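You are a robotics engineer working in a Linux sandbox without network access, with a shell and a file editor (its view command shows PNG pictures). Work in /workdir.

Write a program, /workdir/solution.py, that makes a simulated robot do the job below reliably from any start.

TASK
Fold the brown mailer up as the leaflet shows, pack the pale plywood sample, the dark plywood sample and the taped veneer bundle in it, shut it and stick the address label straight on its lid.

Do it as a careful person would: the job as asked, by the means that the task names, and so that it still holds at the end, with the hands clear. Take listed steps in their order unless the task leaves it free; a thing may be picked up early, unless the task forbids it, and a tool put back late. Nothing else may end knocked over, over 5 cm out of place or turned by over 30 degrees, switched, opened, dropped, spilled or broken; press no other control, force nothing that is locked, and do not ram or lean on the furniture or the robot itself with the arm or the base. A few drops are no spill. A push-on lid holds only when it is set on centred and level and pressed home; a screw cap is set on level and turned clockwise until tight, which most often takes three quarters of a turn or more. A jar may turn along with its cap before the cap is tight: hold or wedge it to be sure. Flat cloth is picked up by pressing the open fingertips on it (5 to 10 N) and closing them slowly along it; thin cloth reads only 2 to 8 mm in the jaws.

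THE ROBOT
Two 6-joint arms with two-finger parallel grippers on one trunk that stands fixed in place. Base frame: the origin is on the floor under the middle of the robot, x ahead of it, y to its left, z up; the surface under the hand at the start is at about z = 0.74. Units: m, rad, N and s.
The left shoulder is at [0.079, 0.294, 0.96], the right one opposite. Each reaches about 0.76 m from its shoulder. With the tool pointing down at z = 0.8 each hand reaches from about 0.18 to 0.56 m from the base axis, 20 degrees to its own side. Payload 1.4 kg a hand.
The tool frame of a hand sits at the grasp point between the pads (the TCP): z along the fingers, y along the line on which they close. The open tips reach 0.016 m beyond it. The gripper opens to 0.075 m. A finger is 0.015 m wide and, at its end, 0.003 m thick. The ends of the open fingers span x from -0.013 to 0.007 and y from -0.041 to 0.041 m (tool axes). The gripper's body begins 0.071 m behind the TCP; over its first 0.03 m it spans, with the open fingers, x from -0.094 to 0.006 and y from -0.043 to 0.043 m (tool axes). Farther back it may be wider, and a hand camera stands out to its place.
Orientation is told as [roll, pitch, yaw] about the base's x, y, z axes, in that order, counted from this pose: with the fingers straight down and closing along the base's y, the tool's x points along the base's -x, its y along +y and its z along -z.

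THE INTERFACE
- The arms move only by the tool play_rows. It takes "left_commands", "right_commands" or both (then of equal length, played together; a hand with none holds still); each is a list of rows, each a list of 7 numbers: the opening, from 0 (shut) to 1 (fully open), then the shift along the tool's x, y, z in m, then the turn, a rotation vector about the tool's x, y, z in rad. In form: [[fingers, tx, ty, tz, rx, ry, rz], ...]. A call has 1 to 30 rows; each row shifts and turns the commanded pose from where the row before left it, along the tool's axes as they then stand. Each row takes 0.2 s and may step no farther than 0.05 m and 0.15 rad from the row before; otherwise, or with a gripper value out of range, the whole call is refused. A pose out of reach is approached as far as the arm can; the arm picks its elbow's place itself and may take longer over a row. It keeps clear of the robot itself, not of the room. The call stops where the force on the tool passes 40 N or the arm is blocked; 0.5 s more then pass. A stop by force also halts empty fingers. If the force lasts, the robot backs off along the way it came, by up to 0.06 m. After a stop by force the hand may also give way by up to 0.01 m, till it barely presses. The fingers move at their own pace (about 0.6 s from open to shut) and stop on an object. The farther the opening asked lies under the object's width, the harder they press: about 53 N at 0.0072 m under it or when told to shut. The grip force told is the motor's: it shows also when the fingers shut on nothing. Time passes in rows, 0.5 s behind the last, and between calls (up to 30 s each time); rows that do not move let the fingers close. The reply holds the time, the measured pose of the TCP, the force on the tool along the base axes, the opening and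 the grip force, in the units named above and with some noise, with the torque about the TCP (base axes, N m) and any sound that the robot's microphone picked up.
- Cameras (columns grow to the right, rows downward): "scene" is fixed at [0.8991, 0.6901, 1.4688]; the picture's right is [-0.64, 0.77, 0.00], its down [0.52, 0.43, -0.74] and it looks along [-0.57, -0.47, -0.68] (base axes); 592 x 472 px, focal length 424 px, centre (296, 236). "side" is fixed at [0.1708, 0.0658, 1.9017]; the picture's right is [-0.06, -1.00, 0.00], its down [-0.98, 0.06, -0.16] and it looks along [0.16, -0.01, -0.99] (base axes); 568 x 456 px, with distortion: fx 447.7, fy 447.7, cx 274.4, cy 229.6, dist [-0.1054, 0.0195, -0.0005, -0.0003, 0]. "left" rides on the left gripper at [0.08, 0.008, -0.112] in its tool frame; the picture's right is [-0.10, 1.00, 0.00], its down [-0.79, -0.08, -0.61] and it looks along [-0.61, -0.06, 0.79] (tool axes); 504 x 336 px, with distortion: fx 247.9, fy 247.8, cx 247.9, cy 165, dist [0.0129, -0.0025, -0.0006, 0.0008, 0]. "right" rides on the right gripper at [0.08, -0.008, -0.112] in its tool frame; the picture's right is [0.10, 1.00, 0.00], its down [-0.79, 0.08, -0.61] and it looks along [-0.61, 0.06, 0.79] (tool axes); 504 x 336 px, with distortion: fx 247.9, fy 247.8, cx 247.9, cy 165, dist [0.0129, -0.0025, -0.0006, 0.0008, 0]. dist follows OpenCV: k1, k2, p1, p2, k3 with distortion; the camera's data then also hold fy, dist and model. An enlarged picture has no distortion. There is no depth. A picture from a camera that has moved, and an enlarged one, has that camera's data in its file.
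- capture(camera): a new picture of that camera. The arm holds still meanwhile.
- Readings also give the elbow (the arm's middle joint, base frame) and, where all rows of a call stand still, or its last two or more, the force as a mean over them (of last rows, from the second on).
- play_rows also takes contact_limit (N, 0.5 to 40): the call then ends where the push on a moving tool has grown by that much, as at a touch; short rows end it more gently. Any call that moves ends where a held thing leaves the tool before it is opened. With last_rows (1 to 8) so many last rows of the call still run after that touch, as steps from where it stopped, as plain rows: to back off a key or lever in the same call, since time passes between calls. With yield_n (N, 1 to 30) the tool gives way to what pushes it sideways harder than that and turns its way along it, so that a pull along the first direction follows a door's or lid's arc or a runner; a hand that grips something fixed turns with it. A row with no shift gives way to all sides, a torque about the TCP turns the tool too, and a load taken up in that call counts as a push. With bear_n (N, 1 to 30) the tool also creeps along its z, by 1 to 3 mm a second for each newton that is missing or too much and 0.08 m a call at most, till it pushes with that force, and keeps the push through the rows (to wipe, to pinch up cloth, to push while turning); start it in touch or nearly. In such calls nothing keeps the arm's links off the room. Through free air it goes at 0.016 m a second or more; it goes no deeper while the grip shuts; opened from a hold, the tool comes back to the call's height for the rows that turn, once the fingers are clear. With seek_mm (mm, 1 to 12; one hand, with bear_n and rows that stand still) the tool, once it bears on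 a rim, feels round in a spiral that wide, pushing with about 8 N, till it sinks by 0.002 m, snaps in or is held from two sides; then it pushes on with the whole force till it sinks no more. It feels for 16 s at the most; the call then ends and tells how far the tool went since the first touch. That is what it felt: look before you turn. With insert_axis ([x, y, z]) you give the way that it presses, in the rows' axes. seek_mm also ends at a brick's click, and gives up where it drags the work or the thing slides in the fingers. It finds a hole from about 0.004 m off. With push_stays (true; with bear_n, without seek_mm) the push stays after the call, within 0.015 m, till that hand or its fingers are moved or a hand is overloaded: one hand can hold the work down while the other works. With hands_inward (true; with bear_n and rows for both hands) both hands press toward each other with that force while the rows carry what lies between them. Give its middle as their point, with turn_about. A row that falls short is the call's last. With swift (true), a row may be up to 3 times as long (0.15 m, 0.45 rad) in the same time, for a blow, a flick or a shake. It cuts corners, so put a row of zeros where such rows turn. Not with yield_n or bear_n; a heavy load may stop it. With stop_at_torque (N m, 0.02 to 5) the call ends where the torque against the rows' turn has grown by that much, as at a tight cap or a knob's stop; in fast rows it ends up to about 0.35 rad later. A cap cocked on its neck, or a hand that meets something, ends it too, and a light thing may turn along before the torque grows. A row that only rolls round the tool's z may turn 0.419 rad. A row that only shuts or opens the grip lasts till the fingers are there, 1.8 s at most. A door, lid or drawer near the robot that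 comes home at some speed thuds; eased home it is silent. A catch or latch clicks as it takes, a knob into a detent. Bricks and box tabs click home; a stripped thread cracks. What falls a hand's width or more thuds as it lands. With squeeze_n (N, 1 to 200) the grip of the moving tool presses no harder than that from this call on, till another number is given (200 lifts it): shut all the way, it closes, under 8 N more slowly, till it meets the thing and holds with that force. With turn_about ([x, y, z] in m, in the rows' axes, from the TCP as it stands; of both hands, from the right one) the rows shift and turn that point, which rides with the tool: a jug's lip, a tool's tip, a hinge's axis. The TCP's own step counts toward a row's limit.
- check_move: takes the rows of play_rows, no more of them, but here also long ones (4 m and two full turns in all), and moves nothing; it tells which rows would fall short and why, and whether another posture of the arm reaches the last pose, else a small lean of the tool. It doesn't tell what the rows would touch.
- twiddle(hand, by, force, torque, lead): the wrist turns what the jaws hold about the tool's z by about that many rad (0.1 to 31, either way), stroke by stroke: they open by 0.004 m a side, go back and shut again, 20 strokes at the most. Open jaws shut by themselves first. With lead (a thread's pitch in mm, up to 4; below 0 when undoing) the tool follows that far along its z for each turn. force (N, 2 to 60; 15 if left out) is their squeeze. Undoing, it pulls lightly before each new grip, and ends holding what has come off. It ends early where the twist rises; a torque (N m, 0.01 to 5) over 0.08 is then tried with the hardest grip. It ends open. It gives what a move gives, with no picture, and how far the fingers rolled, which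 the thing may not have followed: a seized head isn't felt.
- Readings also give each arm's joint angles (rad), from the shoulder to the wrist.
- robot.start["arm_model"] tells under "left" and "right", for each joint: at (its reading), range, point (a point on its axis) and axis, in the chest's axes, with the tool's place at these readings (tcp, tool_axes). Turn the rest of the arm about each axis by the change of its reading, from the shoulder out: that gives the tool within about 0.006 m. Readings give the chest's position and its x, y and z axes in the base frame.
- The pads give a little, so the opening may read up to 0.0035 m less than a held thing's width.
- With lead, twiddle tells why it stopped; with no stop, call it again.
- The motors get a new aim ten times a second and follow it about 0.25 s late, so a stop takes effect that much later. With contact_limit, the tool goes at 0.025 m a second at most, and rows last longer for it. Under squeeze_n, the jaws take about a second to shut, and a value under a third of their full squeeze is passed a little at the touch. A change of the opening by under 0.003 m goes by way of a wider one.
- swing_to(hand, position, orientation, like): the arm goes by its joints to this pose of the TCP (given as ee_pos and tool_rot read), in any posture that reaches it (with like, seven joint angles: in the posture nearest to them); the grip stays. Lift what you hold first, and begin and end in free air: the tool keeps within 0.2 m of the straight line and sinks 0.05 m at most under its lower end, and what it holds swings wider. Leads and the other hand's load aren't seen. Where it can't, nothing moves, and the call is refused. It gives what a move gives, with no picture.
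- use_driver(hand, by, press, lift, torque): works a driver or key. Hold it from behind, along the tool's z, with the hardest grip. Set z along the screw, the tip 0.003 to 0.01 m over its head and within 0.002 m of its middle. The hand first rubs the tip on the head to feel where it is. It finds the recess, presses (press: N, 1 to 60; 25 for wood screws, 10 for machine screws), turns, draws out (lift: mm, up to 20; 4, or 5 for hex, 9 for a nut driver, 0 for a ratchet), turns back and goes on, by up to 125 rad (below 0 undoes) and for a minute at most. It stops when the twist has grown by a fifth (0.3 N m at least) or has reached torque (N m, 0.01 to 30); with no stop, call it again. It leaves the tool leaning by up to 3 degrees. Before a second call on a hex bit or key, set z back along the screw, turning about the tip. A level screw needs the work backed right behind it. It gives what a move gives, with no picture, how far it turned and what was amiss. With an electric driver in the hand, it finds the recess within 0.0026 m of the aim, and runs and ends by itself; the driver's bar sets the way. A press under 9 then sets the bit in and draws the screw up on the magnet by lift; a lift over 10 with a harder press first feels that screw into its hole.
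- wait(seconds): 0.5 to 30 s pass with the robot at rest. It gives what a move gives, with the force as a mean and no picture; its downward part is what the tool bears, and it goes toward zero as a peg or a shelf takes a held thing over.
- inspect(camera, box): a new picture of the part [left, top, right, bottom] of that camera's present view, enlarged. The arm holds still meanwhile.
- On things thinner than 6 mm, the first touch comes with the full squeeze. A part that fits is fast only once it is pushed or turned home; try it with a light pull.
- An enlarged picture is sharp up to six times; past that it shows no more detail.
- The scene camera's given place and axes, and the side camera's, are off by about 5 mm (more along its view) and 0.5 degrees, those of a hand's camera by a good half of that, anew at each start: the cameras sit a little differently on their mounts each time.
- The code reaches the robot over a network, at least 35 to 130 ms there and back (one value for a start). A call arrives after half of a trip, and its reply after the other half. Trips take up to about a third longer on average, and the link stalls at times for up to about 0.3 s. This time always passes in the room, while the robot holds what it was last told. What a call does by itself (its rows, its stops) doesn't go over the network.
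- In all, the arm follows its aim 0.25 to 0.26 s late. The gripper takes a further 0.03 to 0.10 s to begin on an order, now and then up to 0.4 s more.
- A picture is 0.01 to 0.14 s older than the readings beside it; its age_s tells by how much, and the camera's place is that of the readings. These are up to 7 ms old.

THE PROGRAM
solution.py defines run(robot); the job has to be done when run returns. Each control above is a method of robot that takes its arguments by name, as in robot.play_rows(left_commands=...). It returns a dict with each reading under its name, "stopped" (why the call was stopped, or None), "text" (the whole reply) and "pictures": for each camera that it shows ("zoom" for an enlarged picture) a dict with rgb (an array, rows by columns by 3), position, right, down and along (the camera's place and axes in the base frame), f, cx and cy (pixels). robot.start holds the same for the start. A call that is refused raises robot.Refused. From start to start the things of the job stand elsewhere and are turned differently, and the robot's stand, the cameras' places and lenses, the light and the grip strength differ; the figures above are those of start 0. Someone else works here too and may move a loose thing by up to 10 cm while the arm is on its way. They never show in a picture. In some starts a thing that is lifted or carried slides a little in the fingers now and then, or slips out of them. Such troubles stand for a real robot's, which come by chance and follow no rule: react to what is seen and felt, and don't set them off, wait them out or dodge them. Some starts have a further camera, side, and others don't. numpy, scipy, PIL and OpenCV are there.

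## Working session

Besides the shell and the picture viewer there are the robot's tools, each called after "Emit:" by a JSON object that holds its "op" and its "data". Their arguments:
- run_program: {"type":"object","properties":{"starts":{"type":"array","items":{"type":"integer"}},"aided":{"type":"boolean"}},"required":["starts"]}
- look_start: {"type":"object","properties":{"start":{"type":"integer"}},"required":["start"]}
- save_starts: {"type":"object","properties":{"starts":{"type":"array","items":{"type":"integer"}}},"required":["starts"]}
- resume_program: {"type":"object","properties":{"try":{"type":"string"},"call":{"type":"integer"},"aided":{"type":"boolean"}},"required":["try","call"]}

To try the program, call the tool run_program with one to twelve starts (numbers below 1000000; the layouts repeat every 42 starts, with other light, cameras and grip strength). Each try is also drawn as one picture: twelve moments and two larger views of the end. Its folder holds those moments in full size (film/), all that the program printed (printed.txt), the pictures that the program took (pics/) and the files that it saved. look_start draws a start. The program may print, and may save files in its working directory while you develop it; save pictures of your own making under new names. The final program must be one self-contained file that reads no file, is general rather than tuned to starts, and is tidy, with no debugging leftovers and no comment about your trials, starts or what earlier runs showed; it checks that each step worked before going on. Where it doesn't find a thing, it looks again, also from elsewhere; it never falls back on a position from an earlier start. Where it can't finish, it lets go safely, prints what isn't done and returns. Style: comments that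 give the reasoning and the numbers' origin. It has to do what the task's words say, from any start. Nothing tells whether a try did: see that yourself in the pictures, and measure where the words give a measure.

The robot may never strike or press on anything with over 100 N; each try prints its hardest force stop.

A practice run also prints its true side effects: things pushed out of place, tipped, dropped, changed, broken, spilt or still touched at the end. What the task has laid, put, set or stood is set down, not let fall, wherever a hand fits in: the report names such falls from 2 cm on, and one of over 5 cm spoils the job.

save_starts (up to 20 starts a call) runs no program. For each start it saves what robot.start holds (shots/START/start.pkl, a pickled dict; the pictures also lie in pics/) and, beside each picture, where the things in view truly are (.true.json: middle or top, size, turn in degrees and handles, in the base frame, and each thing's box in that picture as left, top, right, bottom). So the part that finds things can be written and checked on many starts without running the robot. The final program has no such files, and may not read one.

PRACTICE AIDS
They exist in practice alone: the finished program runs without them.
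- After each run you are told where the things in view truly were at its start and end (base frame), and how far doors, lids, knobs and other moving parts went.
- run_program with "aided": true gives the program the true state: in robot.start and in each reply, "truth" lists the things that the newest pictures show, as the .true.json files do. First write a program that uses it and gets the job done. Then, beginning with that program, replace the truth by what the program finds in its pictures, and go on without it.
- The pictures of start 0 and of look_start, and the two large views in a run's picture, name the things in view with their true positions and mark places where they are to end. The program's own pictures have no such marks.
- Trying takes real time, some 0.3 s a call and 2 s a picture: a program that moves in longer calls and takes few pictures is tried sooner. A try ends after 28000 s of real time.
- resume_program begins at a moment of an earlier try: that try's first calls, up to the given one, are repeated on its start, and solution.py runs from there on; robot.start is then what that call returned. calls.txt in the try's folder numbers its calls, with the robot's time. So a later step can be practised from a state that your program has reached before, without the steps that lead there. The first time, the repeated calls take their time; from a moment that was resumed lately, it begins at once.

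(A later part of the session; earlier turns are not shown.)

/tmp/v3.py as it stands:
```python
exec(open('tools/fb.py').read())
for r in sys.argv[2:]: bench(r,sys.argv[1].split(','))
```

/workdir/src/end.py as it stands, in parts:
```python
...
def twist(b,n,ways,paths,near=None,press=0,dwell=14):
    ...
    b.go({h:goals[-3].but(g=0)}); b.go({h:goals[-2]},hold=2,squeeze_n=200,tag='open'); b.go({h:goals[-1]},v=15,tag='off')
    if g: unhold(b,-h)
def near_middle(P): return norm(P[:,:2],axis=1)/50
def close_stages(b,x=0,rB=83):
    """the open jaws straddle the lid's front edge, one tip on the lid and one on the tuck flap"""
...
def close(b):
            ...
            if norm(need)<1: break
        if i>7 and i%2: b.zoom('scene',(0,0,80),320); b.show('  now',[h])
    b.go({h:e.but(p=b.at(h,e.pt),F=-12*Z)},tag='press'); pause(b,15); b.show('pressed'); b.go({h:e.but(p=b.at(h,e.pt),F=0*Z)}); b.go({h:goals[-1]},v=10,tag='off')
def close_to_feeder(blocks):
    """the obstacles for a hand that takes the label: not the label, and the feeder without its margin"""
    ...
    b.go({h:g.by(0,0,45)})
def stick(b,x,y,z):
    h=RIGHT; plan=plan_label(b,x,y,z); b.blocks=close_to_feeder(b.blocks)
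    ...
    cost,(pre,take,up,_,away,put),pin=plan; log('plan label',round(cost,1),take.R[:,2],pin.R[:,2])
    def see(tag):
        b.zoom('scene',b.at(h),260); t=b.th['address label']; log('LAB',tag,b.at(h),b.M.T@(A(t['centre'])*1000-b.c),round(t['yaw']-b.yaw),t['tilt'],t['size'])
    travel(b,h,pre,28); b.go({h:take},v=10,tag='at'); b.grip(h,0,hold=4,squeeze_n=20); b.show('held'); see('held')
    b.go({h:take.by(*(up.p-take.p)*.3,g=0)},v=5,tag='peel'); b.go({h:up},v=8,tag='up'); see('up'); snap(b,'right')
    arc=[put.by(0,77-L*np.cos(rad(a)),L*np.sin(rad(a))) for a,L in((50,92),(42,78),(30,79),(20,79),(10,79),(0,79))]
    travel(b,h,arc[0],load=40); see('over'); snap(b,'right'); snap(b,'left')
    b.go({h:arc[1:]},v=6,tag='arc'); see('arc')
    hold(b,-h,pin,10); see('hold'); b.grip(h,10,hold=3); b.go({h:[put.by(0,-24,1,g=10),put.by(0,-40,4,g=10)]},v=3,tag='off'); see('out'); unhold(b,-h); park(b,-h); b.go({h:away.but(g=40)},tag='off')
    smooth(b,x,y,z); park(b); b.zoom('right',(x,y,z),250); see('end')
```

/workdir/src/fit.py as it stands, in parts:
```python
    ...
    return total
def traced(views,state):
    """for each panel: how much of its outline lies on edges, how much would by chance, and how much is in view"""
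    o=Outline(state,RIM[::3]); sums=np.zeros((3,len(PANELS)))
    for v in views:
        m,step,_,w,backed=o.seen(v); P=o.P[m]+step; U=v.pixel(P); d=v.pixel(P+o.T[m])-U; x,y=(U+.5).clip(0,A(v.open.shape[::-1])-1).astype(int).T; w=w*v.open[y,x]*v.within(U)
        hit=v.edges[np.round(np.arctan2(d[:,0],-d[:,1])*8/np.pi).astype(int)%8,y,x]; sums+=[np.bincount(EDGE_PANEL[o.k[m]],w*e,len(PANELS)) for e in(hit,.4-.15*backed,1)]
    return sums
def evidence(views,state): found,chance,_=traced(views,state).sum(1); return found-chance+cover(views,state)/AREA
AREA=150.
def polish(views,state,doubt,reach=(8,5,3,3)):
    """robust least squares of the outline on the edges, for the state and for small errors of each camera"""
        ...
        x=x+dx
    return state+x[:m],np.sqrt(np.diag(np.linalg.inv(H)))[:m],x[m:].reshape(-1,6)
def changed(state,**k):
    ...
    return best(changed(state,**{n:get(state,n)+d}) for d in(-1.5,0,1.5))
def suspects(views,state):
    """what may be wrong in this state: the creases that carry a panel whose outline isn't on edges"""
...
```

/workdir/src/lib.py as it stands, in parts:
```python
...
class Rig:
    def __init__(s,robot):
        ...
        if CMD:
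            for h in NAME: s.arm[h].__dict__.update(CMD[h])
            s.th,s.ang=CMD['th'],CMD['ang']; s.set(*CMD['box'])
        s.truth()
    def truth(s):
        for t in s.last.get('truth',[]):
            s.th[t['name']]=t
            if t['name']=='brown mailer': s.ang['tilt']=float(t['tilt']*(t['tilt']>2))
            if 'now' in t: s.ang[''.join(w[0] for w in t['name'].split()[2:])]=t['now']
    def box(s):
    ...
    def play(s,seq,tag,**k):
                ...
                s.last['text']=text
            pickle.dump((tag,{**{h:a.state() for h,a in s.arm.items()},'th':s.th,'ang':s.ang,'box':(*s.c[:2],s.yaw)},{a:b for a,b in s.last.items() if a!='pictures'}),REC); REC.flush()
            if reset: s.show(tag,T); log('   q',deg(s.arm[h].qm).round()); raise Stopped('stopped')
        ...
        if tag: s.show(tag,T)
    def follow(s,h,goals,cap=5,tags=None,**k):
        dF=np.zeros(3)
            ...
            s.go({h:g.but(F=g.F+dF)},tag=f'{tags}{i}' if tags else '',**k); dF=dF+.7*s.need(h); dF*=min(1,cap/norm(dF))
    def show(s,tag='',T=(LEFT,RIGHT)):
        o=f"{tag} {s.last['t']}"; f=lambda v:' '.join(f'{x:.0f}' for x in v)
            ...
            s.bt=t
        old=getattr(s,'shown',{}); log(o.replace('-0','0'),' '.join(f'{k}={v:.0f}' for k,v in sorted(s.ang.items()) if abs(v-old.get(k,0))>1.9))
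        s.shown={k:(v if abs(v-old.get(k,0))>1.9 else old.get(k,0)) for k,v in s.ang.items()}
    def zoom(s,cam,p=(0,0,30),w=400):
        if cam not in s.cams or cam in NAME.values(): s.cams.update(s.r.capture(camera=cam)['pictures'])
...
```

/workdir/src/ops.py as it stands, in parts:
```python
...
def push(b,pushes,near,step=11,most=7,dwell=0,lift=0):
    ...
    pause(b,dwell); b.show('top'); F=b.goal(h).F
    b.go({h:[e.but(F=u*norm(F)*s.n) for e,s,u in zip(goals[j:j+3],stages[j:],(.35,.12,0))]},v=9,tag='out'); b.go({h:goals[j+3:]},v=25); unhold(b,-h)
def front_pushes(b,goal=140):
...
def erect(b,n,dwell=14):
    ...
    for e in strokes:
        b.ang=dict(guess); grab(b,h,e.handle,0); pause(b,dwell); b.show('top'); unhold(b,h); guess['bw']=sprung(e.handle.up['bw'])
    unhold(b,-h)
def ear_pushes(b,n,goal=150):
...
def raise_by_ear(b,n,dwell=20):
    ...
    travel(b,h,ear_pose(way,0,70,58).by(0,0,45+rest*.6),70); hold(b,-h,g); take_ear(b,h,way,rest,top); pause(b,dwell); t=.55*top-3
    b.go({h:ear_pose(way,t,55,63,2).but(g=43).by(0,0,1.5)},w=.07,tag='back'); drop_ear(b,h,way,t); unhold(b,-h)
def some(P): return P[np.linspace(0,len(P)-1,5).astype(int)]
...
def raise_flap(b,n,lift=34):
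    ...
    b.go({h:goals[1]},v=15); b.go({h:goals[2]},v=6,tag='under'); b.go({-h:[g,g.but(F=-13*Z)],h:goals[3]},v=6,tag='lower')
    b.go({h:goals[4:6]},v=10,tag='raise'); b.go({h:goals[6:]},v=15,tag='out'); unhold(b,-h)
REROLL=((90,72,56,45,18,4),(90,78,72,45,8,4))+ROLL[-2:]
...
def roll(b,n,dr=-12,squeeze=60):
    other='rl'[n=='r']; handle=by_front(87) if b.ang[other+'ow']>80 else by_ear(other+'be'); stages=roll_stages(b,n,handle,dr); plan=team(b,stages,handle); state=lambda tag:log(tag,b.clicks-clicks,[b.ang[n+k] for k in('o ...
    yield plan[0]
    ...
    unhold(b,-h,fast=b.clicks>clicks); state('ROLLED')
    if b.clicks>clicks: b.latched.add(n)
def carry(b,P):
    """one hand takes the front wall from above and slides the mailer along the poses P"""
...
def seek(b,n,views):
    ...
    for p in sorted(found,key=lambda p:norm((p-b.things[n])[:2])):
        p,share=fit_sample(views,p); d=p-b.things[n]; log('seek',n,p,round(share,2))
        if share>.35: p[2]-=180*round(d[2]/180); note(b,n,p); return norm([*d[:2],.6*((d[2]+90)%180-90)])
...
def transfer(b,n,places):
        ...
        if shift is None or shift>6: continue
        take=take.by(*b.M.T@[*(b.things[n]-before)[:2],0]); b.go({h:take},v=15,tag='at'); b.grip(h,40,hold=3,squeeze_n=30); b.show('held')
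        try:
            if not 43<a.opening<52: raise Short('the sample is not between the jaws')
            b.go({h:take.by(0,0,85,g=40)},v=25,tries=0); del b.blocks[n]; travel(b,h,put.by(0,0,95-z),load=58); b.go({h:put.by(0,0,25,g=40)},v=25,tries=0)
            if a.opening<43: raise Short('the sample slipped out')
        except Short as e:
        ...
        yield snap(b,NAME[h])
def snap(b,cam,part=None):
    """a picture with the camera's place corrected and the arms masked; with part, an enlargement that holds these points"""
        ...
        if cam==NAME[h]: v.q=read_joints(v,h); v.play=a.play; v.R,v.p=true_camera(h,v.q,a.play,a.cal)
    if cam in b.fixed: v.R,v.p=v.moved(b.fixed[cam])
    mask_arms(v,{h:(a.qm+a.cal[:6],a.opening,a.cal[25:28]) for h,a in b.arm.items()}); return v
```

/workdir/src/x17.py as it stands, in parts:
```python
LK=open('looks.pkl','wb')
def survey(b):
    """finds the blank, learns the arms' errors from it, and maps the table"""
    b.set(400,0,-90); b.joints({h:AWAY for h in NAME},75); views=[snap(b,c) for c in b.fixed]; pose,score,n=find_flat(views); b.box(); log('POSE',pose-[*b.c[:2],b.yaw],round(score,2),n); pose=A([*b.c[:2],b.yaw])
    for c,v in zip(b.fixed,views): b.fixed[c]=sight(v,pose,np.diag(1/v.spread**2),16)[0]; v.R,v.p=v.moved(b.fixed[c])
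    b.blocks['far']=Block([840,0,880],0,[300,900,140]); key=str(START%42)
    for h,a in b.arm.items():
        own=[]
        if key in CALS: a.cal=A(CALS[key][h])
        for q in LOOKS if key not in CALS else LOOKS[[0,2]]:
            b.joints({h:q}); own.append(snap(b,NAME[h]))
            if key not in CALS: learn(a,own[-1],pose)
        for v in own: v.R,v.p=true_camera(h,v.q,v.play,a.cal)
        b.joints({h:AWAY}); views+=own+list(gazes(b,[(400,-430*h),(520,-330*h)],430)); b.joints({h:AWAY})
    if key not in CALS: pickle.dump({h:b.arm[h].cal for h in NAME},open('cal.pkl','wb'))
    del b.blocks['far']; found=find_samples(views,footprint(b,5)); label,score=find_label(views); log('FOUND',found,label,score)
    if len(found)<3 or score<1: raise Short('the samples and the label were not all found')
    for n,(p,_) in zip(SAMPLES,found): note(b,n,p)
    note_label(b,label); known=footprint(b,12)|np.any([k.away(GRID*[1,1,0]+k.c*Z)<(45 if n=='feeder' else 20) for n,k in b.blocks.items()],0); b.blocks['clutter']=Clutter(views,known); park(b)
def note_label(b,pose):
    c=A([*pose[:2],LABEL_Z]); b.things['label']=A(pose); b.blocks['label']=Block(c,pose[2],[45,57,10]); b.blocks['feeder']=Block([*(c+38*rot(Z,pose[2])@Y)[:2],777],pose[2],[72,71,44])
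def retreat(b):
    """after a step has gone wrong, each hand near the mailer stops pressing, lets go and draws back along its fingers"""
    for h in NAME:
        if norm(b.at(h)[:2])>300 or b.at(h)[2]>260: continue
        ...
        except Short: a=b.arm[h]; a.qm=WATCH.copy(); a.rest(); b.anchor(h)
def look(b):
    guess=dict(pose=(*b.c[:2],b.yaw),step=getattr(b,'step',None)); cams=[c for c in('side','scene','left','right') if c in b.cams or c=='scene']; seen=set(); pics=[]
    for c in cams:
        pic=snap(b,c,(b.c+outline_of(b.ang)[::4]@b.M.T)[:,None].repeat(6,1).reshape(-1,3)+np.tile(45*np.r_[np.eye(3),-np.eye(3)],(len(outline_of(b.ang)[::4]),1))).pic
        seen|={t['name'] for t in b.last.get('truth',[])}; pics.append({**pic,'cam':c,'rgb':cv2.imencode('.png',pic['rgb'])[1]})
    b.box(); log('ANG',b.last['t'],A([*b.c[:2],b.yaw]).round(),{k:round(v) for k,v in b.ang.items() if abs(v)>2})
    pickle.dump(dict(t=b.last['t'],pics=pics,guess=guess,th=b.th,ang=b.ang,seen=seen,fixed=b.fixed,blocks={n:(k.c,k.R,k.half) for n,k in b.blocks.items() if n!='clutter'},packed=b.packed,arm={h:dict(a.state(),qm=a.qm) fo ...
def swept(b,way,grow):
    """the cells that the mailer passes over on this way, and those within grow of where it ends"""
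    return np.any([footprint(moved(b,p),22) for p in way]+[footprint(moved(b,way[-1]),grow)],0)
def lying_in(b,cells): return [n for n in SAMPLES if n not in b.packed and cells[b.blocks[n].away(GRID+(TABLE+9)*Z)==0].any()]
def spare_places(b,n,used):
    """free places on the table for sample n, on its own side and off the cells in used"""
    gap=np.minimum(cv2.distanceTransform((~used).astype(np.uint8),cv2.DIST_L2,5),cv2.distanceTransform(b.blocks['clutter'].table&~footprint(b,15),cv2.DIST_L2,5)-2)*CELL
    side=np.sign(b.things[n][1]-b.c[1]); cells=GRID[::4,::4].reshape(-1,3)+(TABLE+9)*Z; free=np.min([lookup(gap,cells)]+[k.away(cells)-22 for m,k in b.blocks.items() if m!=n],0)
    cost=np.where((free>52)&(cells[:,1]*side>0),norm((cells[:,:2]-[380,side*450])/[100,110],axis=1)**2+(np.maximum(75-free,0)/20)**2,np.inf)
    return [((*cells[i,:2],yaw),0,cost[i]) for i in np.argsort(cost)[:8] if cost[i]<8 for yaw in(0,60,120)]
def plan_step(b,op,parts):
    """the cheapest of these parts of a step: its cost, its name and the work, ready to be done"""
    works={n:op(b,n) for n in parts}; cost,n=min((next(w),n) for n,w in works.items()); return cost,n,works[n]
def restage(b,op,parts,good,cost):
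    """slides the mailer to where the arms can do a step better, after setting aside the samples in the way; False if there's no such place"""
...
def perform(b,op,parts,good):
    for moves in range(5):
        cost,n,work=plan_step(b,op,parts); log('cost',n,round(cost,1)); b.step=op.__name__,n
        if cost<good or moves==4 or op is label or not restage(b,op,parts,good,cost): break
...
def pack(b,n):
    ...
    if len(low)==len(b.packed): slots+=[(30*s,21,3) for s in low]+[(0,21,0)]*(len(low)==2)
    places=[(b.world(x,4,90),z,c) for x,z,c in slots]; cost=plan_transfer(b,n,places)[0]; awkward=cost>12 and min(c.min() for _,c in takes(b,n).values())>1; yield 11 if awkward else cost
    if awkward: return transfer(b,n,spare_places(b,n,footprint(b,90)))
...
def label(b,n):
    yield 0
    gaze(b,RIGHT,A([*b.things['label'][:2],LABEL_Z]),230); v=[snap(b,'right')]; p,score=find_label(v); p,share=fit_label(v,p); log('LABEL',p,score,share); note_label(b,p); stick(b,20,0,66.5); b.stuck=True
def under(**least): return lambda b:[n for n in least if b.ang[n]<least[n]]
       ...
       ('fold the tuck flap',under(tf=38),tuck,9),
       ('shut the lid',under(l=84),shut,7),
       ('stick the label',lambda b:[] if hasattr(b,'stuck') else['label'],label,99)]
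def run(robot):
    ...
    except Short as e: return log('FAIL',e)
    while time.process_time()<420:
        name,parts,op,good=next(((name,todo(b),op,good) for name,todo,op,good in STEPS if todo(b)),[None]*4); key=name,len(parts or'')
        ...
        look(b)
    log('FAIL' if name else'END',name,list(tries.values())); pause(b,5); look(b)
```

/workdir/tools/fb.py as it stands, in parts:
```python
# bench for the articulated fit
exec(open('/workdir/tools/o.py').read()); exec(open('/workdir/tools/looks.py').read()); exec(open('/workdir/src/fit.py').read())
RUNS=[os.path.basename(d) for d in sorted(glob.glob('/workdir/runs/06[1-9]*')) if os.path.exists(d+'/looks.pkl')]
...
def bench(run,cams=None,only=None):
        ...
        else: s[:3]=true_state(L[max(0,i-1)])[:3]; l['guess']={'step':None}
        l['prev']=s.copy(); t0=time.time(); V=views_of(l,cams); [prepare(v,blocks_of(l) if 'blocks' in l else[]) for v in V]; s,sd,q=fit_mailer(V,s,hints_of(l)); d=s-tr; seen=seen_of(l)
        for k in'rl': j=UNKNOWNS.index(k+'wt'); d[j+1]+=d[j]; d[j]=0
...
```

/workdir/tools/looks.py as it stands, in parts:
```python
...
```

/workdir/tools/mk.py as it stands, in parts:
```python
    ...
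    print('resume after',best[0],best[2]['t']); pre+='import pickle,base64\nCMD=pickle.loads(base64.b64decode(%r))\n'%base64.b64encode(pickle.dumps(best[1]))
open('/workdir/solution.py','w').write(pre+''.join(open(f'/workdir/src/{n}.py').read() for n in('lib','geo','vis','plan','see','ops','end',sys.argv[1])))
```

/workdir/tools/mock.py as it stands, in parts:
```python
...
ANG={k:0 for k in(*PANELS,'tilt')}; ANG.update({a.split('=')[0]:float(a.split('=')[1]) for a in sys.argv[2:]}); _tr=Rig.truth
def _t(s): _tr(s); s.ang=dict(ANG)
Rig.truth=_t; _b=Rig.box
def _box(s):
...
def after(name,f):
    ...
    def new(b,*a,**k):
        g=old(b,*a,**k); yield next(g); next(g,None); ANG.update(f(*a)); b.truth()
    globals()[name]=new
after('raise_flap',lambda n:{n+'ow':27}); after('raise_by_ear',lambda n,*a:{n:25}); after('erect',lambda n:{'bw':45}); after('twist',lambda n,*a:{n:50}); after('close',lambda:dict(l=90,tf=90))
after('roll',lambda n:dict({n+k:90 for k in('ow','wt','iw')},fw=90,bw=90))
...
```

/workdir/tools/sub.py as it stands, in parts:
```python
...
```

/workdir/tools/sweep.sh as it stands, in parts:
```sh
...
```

```bash
cd /workdir; cat > /tmp/e3.py <<'EOF'
exec(open('tools/sub.py').read())
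s=open('src/fit.py').read(); a=s.index('def suspects')
s=s[:a]+'''CREASES=['bw','fw','l','tf',*(s+k for k in('ow','fe','be','lw','iw') for s in'rl')]
def fit_mailer(views,state,likely,locked):
    """the state that explains the pictures, starting from the last one, and the share of its outline that lies on edges. The creases that are
    likely to have changed are searched first; any other change must gain as much as 75 mm of outline. Locked creases are out of sight"""
    def share(): found,_,shown=traced(views,state).sum(1); return found/max(shown,40)
    def polished(*reach): return polish(views,state,A([5,5,2]+[.1 if n in locked or(n=='tilt' and not a) else 6 if a or n=='l' else 1.5 for n,a in zip(UNKNOWNS[3:],state[3:])]),reach)
    for n in likely: state=scanned(views,state,n)
    state=slid(views,state,4); state=polished(6,3)
    for _ in range(4):
        before=state; names=[n for n in CREASES if n not in locked and(n[1:]!='iw' or state[UNKNOWNS.index(n[0]+'ow')]>15)]
        for n in(['base','tilt'] if share()<.75 else[])+names:
            s=slid(views,state) if n=='base' else scanned(views,state,n); gain=evidence(views,s)-evidence(views,state)
            if gain>5: log('   fit',n,round(gain),(s-state)[s!=state]); state=s
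        if state is before: break
        state=polished(6,3)
    state=polished(4,3); return state,share()
'''
s=s.replace("return state+x[:m],np.sqrt(np.diag(np.linalg.inv(H)))[:m],x[m:].reshape(-1,6)","return state+x[:m]").replace("reach=(8,5,3,3)","reach")
s=s.replace("""    \"\"\"for each panel: how much of its outline lies on edges, how much would by chance, and how much is in view\"\"\"
    o=Outline(state,RIM[::3]); sums=np.zeros((3,len(PANELS)))""","""    \"\"\"how much of the outline lies on edges, how much would by chance, and how much is in view\"\"\"
    o=Outline(state,RIM[::3]); sums=np.zeros(3)""").replace("sums+=[np.bincount(EDGE_PANEL[o.k[m]],w*e,len(PANELS)) for e in(hit,.4-.15*backed,1)]","sums+=w@hit,w@(.4-.15*backed),w.sum()").replace("traced(views,state).sum(1)","traced(views,state)")
s+='''LATCHED={'ow':90,'wt':82,'iw':96,'fe':90,'be':90}
def settled(state,latched):
    """the angles of a state; what reads nearly flat is flat, but for the ears, which the table bends back a little"""
    ang={n:0 if abs(a)<(4 if n=='tilt' else 9) and n!='l' and n[1:] not in('fe','be') else a for n,a in zip(UNKNOWNS[3:],state[3:])}
    return {**ang,**{s+k:a for s in latched for k,a in LATCHED.items()}}
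'''
open('src/fit.py','w').write(s)
sub('tools/fb.py',("s,sd,q=fit_mailer(V,s,hints_of(l));","lat=[k for k in'rl' if all(e['ang'][k+'ow']>88 for e in L[i:])]; s[3:]=list(settled(s,lat).values()); s,q=fit_mailer(V,s,[n for n in hints_of(l) if n[0] not in lat or n=='l' or 'lw' in n],[k+j for k in lat for j in LATCHED]); s[3:]=list(settled(s,lat).values());"))
EOF
python3 /tmp/e3.py; export OMP_NUM_THREADS=1; (python3 /tmp/v3.py side,scene,left,right 063_start{37,13,18,2,3,5,9,40} > /tmp/a.txt 2>&1 &  python3 /tmp/v3.py side,scene,left,right 062_start{1,33,37,40,7} 061_start{13,33} > /tmp/b.txt 2>&1; wait); for f in a b; do echo; cat /tmp/$f.txt | sed 's/_start/:/' | cut -c2-130 | grep -vE "s( [a-z]+=-?[0-9]+[-+][45]\??| row=[0-9]+-[0-9]+\?)*$"; done
```

```text
Still running in the background as job /tmp/bash_jobs.1000/cc22300329f2 (pid 15643).
```

```bash
cd /workdir; cat /tmp/bash_jobs.1000/cc22300329f2/rc 2>/dev/null; ps aux | grep v3.py | head -4; wc -l /tmp/a.txt /tmp/b.txt; tail -n 3 /tmp/a.txt /tmp/b.txt | cut -c1-200
```

```text
0
agent    15867  0.0  0.0   4320  2656 ?        S    08:56   0:00 grep v3.py
  25 /tmp/a.txt
  22 /tmp/b.txt
  47 total
==> /tmp/a.txt <==
063_start40 17 row q0.89 6s x=408-13 y=266+6 lfe=68+12 lbe=88-4?
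063_start40 18 low q0.91 5s x=408-13 y=266+6 lbe=88-4?
063_start40 19 low q0.93 6s x=408-13 y=266+6

==> /tmp/b.txt <==
062_start40 18 - q0.95 4s lbe=91-5
062_start40 19 - q0.95 4s lbe=91-5
062_start7 6 - q0.94 4s lbe=86-4?
```

```bash
cat /tmp/bash_jobs.1000/cc22300329f2/stdout
```

```text
63:37 21 l q0.93 3s tf=82+38 llw=96-5
63:13 18 row q0.90 5s rfe=88-5? row=77-26? riw=2-11
63:13 19 row q0.91 3s row=56-5? riw=39-10?
63:13 22 rlw q0.91 4s rbe=86+15?
63:13 23 rlw q0.90 2s rbe=86+15?
63:3 13 row q0.93 9s row=72-22? riw=2-17
63:3 14 row q0.93 3s row=73-22? riw=2-13
63:3 15 row q0.93 8s row=73-22? riw=2-14
63:9 22 l q0.94 2s tf=90+29 llw=103+32
63:9 23 label q0.93 2s tf=88+30 llw=103+31
63:9 24 label q0.93 2s tf=88+30 llw=103+32
63:40 16 row q0.92 5s bw=53-7?
63:40 17 row q0.89 6s x=408-13 y=266+6 lfe=68+12 lbe=88-4?
63:40 18 low q0.91 5s x=408-13 y=266+6 lbe=88-4?
63:40 19 low q0.93 6s x=408-13 y=266+6

62:1 23 - q0.90 2s tf=46-32
62:1 25 - q0.95 3s rlw=100-10
62:33 8 - q0.94 4s low=6-6
62:37 24 - q0.93 3s l=36-8?
62:40 2 - q0.57 10s x=449+11 y=-33-11 yaw=-87+3 tilt=12-12 l=-0-11? tf=-0+46? rfe=-0+34 rbe=0+50? row=3+39 rlw=-0+47? lfe=1-6 liw
62:40 11 - q0.96 8s x=435-11
62:40 12 - q0.96 6s x=382-10
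62:40 13 - q0.96 3s x=407-7 y=51-9 lbe=90-4
62:40 14 - q0.96 3s x=406-6 y=50-9 lbe=90-4
62:40 15 - q0.96 4s x=437-10 y=91-3
62:40 16 - q0.96 2s x=394-10
```

```bash
cd /workdir; cat > /tmp/e4.py <<'EOF'
exec(open('tools/sub.py').read())
sub('src/lib.py',
("""        if CMD:
            for h in NAME: s.arm[h].__dict__.update(CMD[h])
            s.th,s.ang=CMD['th'],CMD['ang']; s.set(*CMD['box'])
""","""        s.real=dict(s.ang); s.known=dict(s.ang); s.stuck=False
"""),
("s.ang['tilt']=float","s.real['tilt']=float"),("s.ang[''.join","s.real[''.join"),
("for k,v in sorted(s.ang.items()) if abs","for k,v in sorted(s.real.items()) if abs"),("for k,v in s.ang.items()}","for k,v in s.real.items()}"),
("'ang':s.ang,'box'","'ang':s.real,'box'"))
s=open('src/lib.py').read(); a=s.index('    def follow'); b=s.index('    def show'); c=s.index('    def zoom'); open('src/lib.py','w').write(s[:a]+s[b:c])
sub('src/ops.py',
("b.go({h:goals[j+3:]},v=25); unhold(b,-h)","b.go({h:goals[j+3:]},v=25); unhold(b,-h); b.ang=bent(b.ang,**{n:p.after[n]})"),
("""guess['bw']=sprung(e.handle.up['bw'])
    unhold(b,-h)""","""guess['bw']=sprung(e.handle.up['bw'])
    unhold(b,-h); b.ang=bent(guess,bw=.8*guess['bw'])"""),
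("drop_ear(b,h,way,t); unhold(b,-h)","drop_ear(b,h,way,t); unhold(b,-h); b.ang=bent(b.ang,**{n:.45*top})"),
("b.go({h:goals[6:]},v=15,tag='out'); unhold(b,-h)","b.go({h:goals[6:]},v=15,tag='out'); unhold(b,-h); b.ang=bent(b.ang,**{n+'ow':26})"),
("[b.ang[n+k] for k in('ow','wt','iw')],b.ang['bw'],b.ang['fw']","[b.real[n+k] for k in('ow','wt','iw')],b.real['bw'],b.real['fw']"),
("""    if b.clicks>clicks: b.latched.add(n)
""","""    if b.clicks>clicks: b.latched.add(n); b.ang=bent(b.ang,bw=84,fw=87,tilt=0,**{n+k:a for k,a in LATCHED.items()})
    else: b.ang=bent(b.ang,**{n+'ow':52,n+'wt':60,n+'iw':50})
"""),
("""        p,share=fit_sample(views,p); d=""","""        p,share=max((fit_sample(views,p+u*rot(Z,p[2])@X) for u in(0,-20,20)),key=lambda e:e[1]); d="""),
("take=take.by(*b.M.T@[*(b.things[n]-before)[:2],0]); b.go({h:take},v=15,tag='at')","take=take.by(*b.M.T@[*(b.things[n]-before)[:2],0]); b.exact(h,take.by(0,0,24),2,v=15); b.go({h:take},v=15,tag='at')"),
("b.go({h:put.by(0,0,25,g=40)},v=25,tries=0)\n","b.exact(h,put.by(0,0,12,g=40),2,v=25,tries=0)\n"),
("def snap(b,cam,part=None):","def snap(b,cam,part=None):"),
("""    if cam in b.fixed: v.R,v.p=v.moved(b.fixed[cam])
""","""    if cam in b.fixed: v.R,v.p=v.moved(b.fixed[cam])
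    if part is not None: v.spread=np.r_[[rad(.08)]*3,1,1,1] if cam in b.fixed else np.r_[[rad(.2)]*3,1.5,1.5,1.5]
"""))
sub('src/end.py',
("    if g: unhold(b,-h)\n","    if g: unhold(b,-h)\n    b.ang=stages[-1].ang\n"),
("        if i>7 and i%2: b.zoom('scene',(0,0,80),320); b.show('  now',[h])\n",""),
("b.go({h:goals[-1]},v=10,tag='off')\ndef close_to","b.go({h:goals[-1]},v=10,tag='off'); b.ang=bent(b.ang,l=180-b.ang['bw'],tf=90)\ndef close_to"),
("""    def see(tag):
        b.zoom('scene',b.at(h),260); t=b.th['address label']; log('LAB',tag,b.at(h),b.M.T@(A(t['centre'])*1000-b.c),round(t['yaw']-b.yaw),t['tilt'],t['size'])
""",""),
("; see('held')",""),("; see('up'); snap(b,'right')","\n    if on_feeder(b,[snap(b,c,b.things['label']*[1,1,0]+LABEL_Z*Z+90*BOTH_WAYS) for c in b.fixed]): raise Short('the label stayed on the feeder')"),("; see('over'); snap(b,'right'); snap(b,'left')",""),("; see('arc')",""),("; see('hold')",""),("; see('out')",""),
("smooth(b,x,y,z); park(b); b.zoom('right',(x,y,z),250); see('end')","b.stuck=True; smooth(b,x,y,z)"),
("def stick(b,x,y,z):","""BOTH_WAYS=np.r_[np.eye(3),-np.eye(3)]
def on_feeder(b,views):
    \"\"\"whether the label is still seen where it lay\"\"\"
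    P=A([[x,y,0] for x in range(-24,25,8) for y in range(-32,33,8)])@rot(Z,b.things['label'][2]).T+[*b.things['label'][:2],LABEL_Z]
    white=np.concatenate([is_white(v.sample(v.pixel(P)[None])[0])[v.shows(P,v.pixel(P))] for v in views]); log('white',len(white),white.sum()); return white.sum()>10+.5*len(white)
def stick(b,x,y,z):"""))
s=open('src/x17.py').read(); a=s.index('def survey'); b=s.index('def note_label'); c=s.index('def look'); d=s.index('def swept')
s=s[:a]+'''def survey(b):
    """finds the blank, learns the arms' errors from it, and maps the table"""
    b.set(400,0,-90); b.joints({h:AWAY for h in NAME},75); views=[snap(b,c) for c in b.fixed]; pose,score,n=find_flat(views); b.set(*pose); log('POSE',pose,round(score,2),n)
    if score<.4: raise Short('the flat mailer was not found')
    for c,v in zip(b.fixed,views): b.fixed[c]=sight(v,pose,np.diag(1/v.spread**2),16)[0]; v.R,v.p=v.moved(b.fixed[c])
    b.blocks['far']=Block([840,0,880],0,[300,900,140])
    for h,a in b.arm.items():
        own=[]; good=0
        for q in(*LOOKS,WATCH): b.joints({h:q}); own.append(snap(b,NAME[h])); good+=learn(a,own[-1],pose)
        for spot in[(0,0),(0,180),(-140,0),(140,0),(0,-60)]:
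            if good>8: break
            try: alone(b,h); gaze(b,h,b.c+b.M@[*spot,0],300)
            except Short: continue
            own.append(snap(b,NAME[h])); good+=learn(a,own[-1],pose)
        for v in own: v.R,v.p=true_camera(h,v.q,v.play,a.cal)
        b.joints({h:AWAY}); views+=own+list(gazes(b,[(400,-430*h),(520,-330*h)],430)); b.joints({h:AWAY}); log('LEARNT',good,len(own))
    del b.blocks['far']; found=find_samples(views,footprint(b,5)); label,score=find_label(views); log('FOUND',found,label,score)
    if len(found)<3 or score<1:
        views+=gazes(b,[(x,y) for y in(520,300,-300,-520) for x in(280,560)],380); b.joints({h:AWAY for h in NAME}); found=find_samples(views,footprint(b,5)); label,score=find_label(views); log('FOUND',found,label,score)
    if len(found)<3 or score<1: raise Short('the samples and the label were not all found')
    for n,(p,_) in zip(SAMPLES,found): note(b,n,p)
    note_label(b,label); known=footprint(b,12)|np.any([k.away(GRID*[1,1,0]+k.c*Z)<(45 if n=='feeder' else 20) for n,k in b.blocks.items()],0); b.blocks['clutter']=Clutter(views,known); park(b)
'''+s[b:c]+'''def look(b):
    """brings the mailer's pose and angles up to date. If they don't fit the pictures, it takes wider ones, and more from above"""
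    b.ang=settled(A([0,0,0,*map(b.ang.get,UNKNOWNS[3:])]),b.latched); shut=b.ang['l']>75; locked=[s+k for s in b.latched for k in LATCHED]+['rlw','llw']*int(shut)
    likely=[n for n in CREASES if abs(b.ang[n]-b.known[n])>5 and n not in locked]; guess=A([*b.c[:2],b.yaw,*map(b.ang.get,UNKNOWNS[3:])]); state=guess
    for margin,above in((45,'side' not in b.fixed),(220,False),(70,True),(70,True)):
        part=(b.c+outline_of(b.ang)[::4,None]@b.M.T+margin*BOTH_WAYS).reshape(-1,3); views=[snap(b,c,part) for c in(*b.fixed,'left','right')]
        for h in NAME if above else():
            try: alone(b,h); gaze(b,h,b.c+40*Z,380); views+=[snap(b,c,part) for c in(NAME[h],'scene')]
            except Short: pass
        if above: park(b)
        for v in views: prepare(v,[k for n,k in b.blocks.items() if n in SAMPLES])
        state,share=fit_mailer(views,state,likely,locked); b.set(*state[:3]); b.ang=settled(state,b.latched); record(b,views,guess,share,likely,locked)
        if share>.78 and margin<100: b.known=dict(b.ang); return
    raise Short('the mailer is not recognised')
def record(b,views,guess,share,likely,locked):
    o=''
    if 'brown mailer' in b.th:
        m=b.th['brown mailer']; o=f" err{A([*(b.c[:2]-A(m['centre'][:2])*1000),(b.yaw-m['yaw']+180)%360-180])} "+' '.join(f'{k}{b.ang[k]-a:+.0f}' for k,a in b.real.items() if abs(b.ang[k]-a)>4 and k not in locked)
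    log('ANG',b.last['t'],f'q{share:.2f}',A([*b.c[:2],b.yaw]).round(),' '.join(f'{k}={v:.0f}' for k,v in b.ang.items() if abs(v)>2 and k not in locked),o)
    pickle.dump(dict(t=b.last['t'],views=[dict(pic={**v.pic,'rgb':cv2.imencode('.png',v.pic['rgb'])[1]},R=v.R,p=v.p,spread=v.spread,open=cv2.imencode('.png',v.open)[1]) for v in views],guess=guess,likely=likely,locked=locked,pose=(*b.c[:2],b.yaw),ang=b.ang,real=b.real,th=b.th,packed=b.packed,things=b.things),LK); LK.flush()
'''+s[d:]
open('src/x17.py','w').write(s)
sub('src/x17.py',("looks.pkl","fits.pkl"),("; b.step=op.__name__,n",""),("b.world(x,4,90)","b.world(x,8,90)"),("stick(b,20,0,66.5); b.stuck=True","stick(b,20,0,66.5)"),("[] if hasattr(b,'stuck') else['label']","['label']*(not b.stuck)"),
("under(l=84),shut","lambda b:['l']*int(b.ang['bw']+b.ang['l']<170 or b.ang['tf']<78),shut"),
("time.process_time()<420","time.process_time()<900"),
("""        look(b)
    log('FAIL' if name else'END',name,list(tries.values())); pause(b,5); look(b)""","""        try: look(b)
        except Short as e: return log('FAIL',e)
    log('FAIL' if name else'END',name,list(tries.values()),round(time.process_time()))"""))
sub('tools/mk.py',("'see','ops'","'see','fit','ops'"),("open('/workdir/solution.py','w').write(pre+","open('/workdir/solution.py','w').write("))
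sub('tools/o.py',("'see','ops'","'see','fit','ops'"))
s=open('tools/mock.py').read()
s=s.replace("if CMD:","if 0:").replace("def _t(s): _tr(s); s.ang=dict(ANG)\nRig.truth=_t; ","").replace("g=old(b,*a,**k); yield next(g); next(g,None); ANG.update(f(*a)); b.truth()","g=old(b,*a,**k); yield next(g); next(g,None); b.latched.add(a[0]); b.ang=bent(b.ang,**f(*a))")
s=s.replace("after('raise_flap',lambda n:{n+'ow':27}); after('raise_by_ear',lambda n,*a:{n:25}); after('erect',lambda n:{'bw':45}); after('twist',lambda n,*a:{n:50}); after('close',lambda:dict(l=90,tf=90))\n","").replace("after('roll',lambda n:dict({n+k:90 for k in('ow','wt','iw')},fw=90,bw=90))","after('roll',lambda n:dict({n+k:a for k,a in LATCHED.items()},fw=87,bw=84))")
a=s.index('_s=sweep'); b=s.index('def look(b)'); s=s[:a]+"on_feeder=lambda *a:False\n"+s[b:]
open('tools/mock.py','w').write(s)
EOF
python3 /tmp/e4.py && python3 tools/mk.py x17 && export OMP_NUM_THREADS=1 && (SHOW=FAIL,RETRY,END timeout 250 python3 tools/mock.py 9 2>&1 | tail -8 & SHOW=FAIL,RETRY,END timeout 250 python3 tools/mock.py 5 2>&1 | tail -8; wait); cat tools/brief.sh; python3 tools/tab.py | cut -c1-110 | head -45
```

```text
start 5 time 847 cpu 50
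END None [1, 1, 1, 1, 1, 1, 1, 1, 1, 1, 1, 1, 1, 1, 1, 1, 1, 1, 1] 50

start 9 time 880 cpu 78
END None [1, 1, 1, 1, 1, 1, 1, 1, 1, 1, 1, 1, 1, 1, 1, 1, 1, 1, 1] 78

#!/bin/bash
# brief.sh RUN [from-step-regex]: one line per step
for d in /workdir/runs/$1_start*; do echo "== $(basename $d)"; grep -E "^(STEP|ANG|RETRY|FAIL|END|cost|plan (haul|carry|rake)|transfer|   !!)" $d/log.txt | python3 -c "
import sys,re
old={}; o=''
for l in sys.stdin:
    l=l.rstrip()
    if l.startswith('STEP'): print(o); o=' '.join(l.split()[1:-1]).replace(' the ',' ')+' '+l.split()[-1].split('.')[0]+':'
    elif l.startswith('ANG'):
        a=eval(l[l.index('{'):]); p=l[l.index('[')+1:l.index(']')].replace('.','').split(); d={k:a.get(k,0) for k in {*a,*old} if abs(a.get(k,0)-old.get(k,0))>4}; old.update(d); o+=' ['+','.join(p)+'] '+' '.join(f'{k}{v}' for k,v in sorted(d.items()))
    elif l.startswith('cost'): o+=' '+'='.join(l.split()[1:])
    elif l.startswith('plan'): o+=' '+l.split()[1]
    elif l.startswith('transfer'): o+=' T'+l.split()[1]
    elif l.startswith('   !!'): o+=' !'+('slip' if 'left the tool' in l else 'FORCE' if 'force on' in l else 'reach' if 'out of reach' in l else 'click' if 'click' in l else 'thud' if 'thud' in l else l[5:60])
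    else: o+=' '+l[:70]
print(o)"; done
['taped veneer bundle', 'address label', 'dark plywood sample', 'brown mailer', 'label feeder', 'pale plywood 
 0  357   -1  -69| 334  464   77| 476  330 -155| 260 -249   -9| 382 -344 -123 S
 1  419  118  160| 266  405  127| 612  439 -114| 430 -291   15| 573 -235  -53 S
 2  379  147 -125| 293  505 -111| 538  403  -56| 368 -260 -161| 535 -213  -81 S
 3  421   58 -110| 432  393   18| 627  249 -138| 456 -226  -31| 426 -408  -64 S
 4  322   89 -105| 249  470 -109| 434  461   38| 294 -247  131| 515 -251  -56 S
 5  513   90  146| 330  344  159| 494  380   36| 368 -365  -10| 641 -166  -98 S
 6  470  152 -179| 347  494  139| 550  467 -157| 325 -322  160| 508 -250  -90 S
 7  424   28 -119| 392  307 -126| 581  372  -15| 296 -358   31| 477 -392  -64 S
 8  394   18 -116| 363  293  120| 526  448  -57| 430 -428 -118| 669 -284 -123 S
 9  363   85 -106| 385  454  -71| 550  417   68| 307 -278 -157| 565 -176 -102 S
10  422   69 -116| 555  474  -95| 396  352  -44| 351 -317 -124| 471 -249  -61 S
11  336  -10  -92| 466  264  -44| 421  385  136| 285 -457 -121| 626 -303  -61 S
12  464  131  142| 321  402  -47| 572  336   -5| 361 -330  126| 457 -356  -89 S
13  280  -18  -83| 406  333  -50| 543  229   99| 294 -392  -75| 451 -303 -112 S
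14  287  -62  -71| 492  390  -93| 471  195    1| 291 -387  174| 592 -343  -86 S
15  394   10    7| 293  371 -122| 447  566  -81| 345 -226   78| 501 -243  -60 S
16  417  142  -86| 272  410   69| 561  489   60| 397 -286  -95| 509 -187  -59 S
17  489  141 -143| 435  449  -74| 585  423 -165| 525 -383    1| 482 -224 -110 S
18  462   66 -137| 341  290  161| 512  419  102| 358 -394   90| 450 -347  -86 S
19  394  101  -97| 274  355   22| 553  445   86| 285 -291   17| 512 -312 -116 S
20  269  174 -113| 396  525   65| 500  340   -9| 394 -124  -63| 546 -133  -97 S
21  424   69  -72| 517  344   96| 635  337  -38| 514 -280   65| 656 -276  -59 S
22  444   91 -112| 376  432   25| 536  424 -114| 258 -342  106| 585 -187 -123 S
23  284   49 -114| 318  443   36| 554  274  118| 416 -386  -14| 549 -256  -78 S
24  424  -46 -108| 482  287 -141| 630  301  179| 507 -392  119| 647 -325 -116 S
25  266  229  -39| 331  592 -117| 196  486  -12| 218 -209  174| 502 -124  -98 S
26  309  -35  -75| 278  283  102| 490  361 -178| 321 -379   32| 575 -262  -92 S
27  468   27 -175| 270  331 -107| 537  278   23| 292 -281 -153| 477 -439  -93 S
28  438  194  -93| 326  511  -67| 652  427    8| 468 -326 -120| 581 -182  -60 S
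29  262   95 -110| 288  401  -74| 466  379  120| 237 -254  -91| 322 -273 -112 S
30  461   12  -22| 334  434   51| 468  540  116| 289 -188   86| 515 -213  -90 S
31  429 -107   30| 576  291   19| 434  364 -161| 237 -396  115| 458 -350  -90 S
32  336  119  -87| 442  438  152| 565  319  164| 364 -212  -52| 628 -209  -66 S
33  448   -4 -111| 435  232   64| 637  325  -10| 499 -497   51| 698 -405 -107 S
34  357  -35  -83| 359  307  -39| 562  408   16| 282 -348 -132| 428 -327  -82 S
35  456  -53  -78| 347  272   39| 585  223 -144| 402 -358  -40| 566 -344  -60 S
36  371   99 -104| 333  433  -43| 543  417 -156| 353 -234  -15| 456 -265  -88 S
37  433   22  -87| 467  347 -161| 479  536  110| 360 -363 -102| 640 -236  -53 S
38  398 -119  -22| 291  197 -165| 462  261  -63| 296 -363   57| 458 -380 -111 S
39  461  -16 -127| 386  362   89| 608  298  158| 370 -400   21| 594 -389 -123 S
40  327   81  -78| 358  541   92| 473  360  101| 621  -62  174| 385 -252  -86 S
41  462  -21  -88| 571  234  124| 401  331    1| 371 -337   48| 660 -330  -74 S
[]
```

```bash
cd /workdir; cat > tools/brief.sh <<'EOF'
#!/bin/bash
# brief.sh RUN: one line per step
for d in /workdir/runs/$1_start${2:-*}; do echo "== $(basename $d)"; grep -E "^(STEP|ANG|RETRY|FAIL|END|LEARNT|cost|plan (haul|carry|rake)|transfer|   !!)" $d/log.txt | python3 -c "
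import sys,re
old={}; o=''; pp=None
for l in sys.stdin:
    l=l.rstrip()
    if l.startswith('STEP'): print(o,end=' | ' if len(o)<45 else '\n'); o=l.split()[-2][:5].upper()+':'
    elif l.startswith('ANG'):
        l,_,err=l.partition(' err'); a={k:int(v) for k,v in re.findall(r'(\w+)=(-?\d+)',l)}; p=[int(x) for x in l[l.index('[')+1:l.index(']')].replace('.',' ').split()]; d={k:a.get(k,0) for k in {*a,*old} if abs(a.get(k,0)-old.get(k,0))>6 and(k in a or abs(old[k])<60)}; old.update(d); q=float(l.split()[2][1:])
        if not pp or max(abs(x-y) for x,y in zip(p,pp))>5: o+=' '+str(p).replace(' ','')
        pp=p; o+=' '+' '.join(f'{k}{v}' for k,v in sorted(d.items()))+f' q{q}'*(q<.85)
    elif l.startswith('cost'): o+=' '+l.split()[1][:3]+'='+l.split()[2].split('.')[0]
    elif l.startswith('LEARNT'): o+=' cal'+'/'.join(l.split()[1:])
    elif l.startswith('plan'): o+=' '+l.split()[1]
    elif l.startswith('transfer'): o+=' T'+l.split()[1][0]
    elif l.startswith('   !!'): o+=' !'+('slip' if 'left the tool' in l else 'FORCE' if 'force on' in l else 'reach' if 'out of reach' in l else 'click' if 'click' in l else 'thud' if 'thud' in l else l[5:60])
    else: o+=' '+l[:70]
print(o)"; done
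EOF
```

```text
(no output)
```

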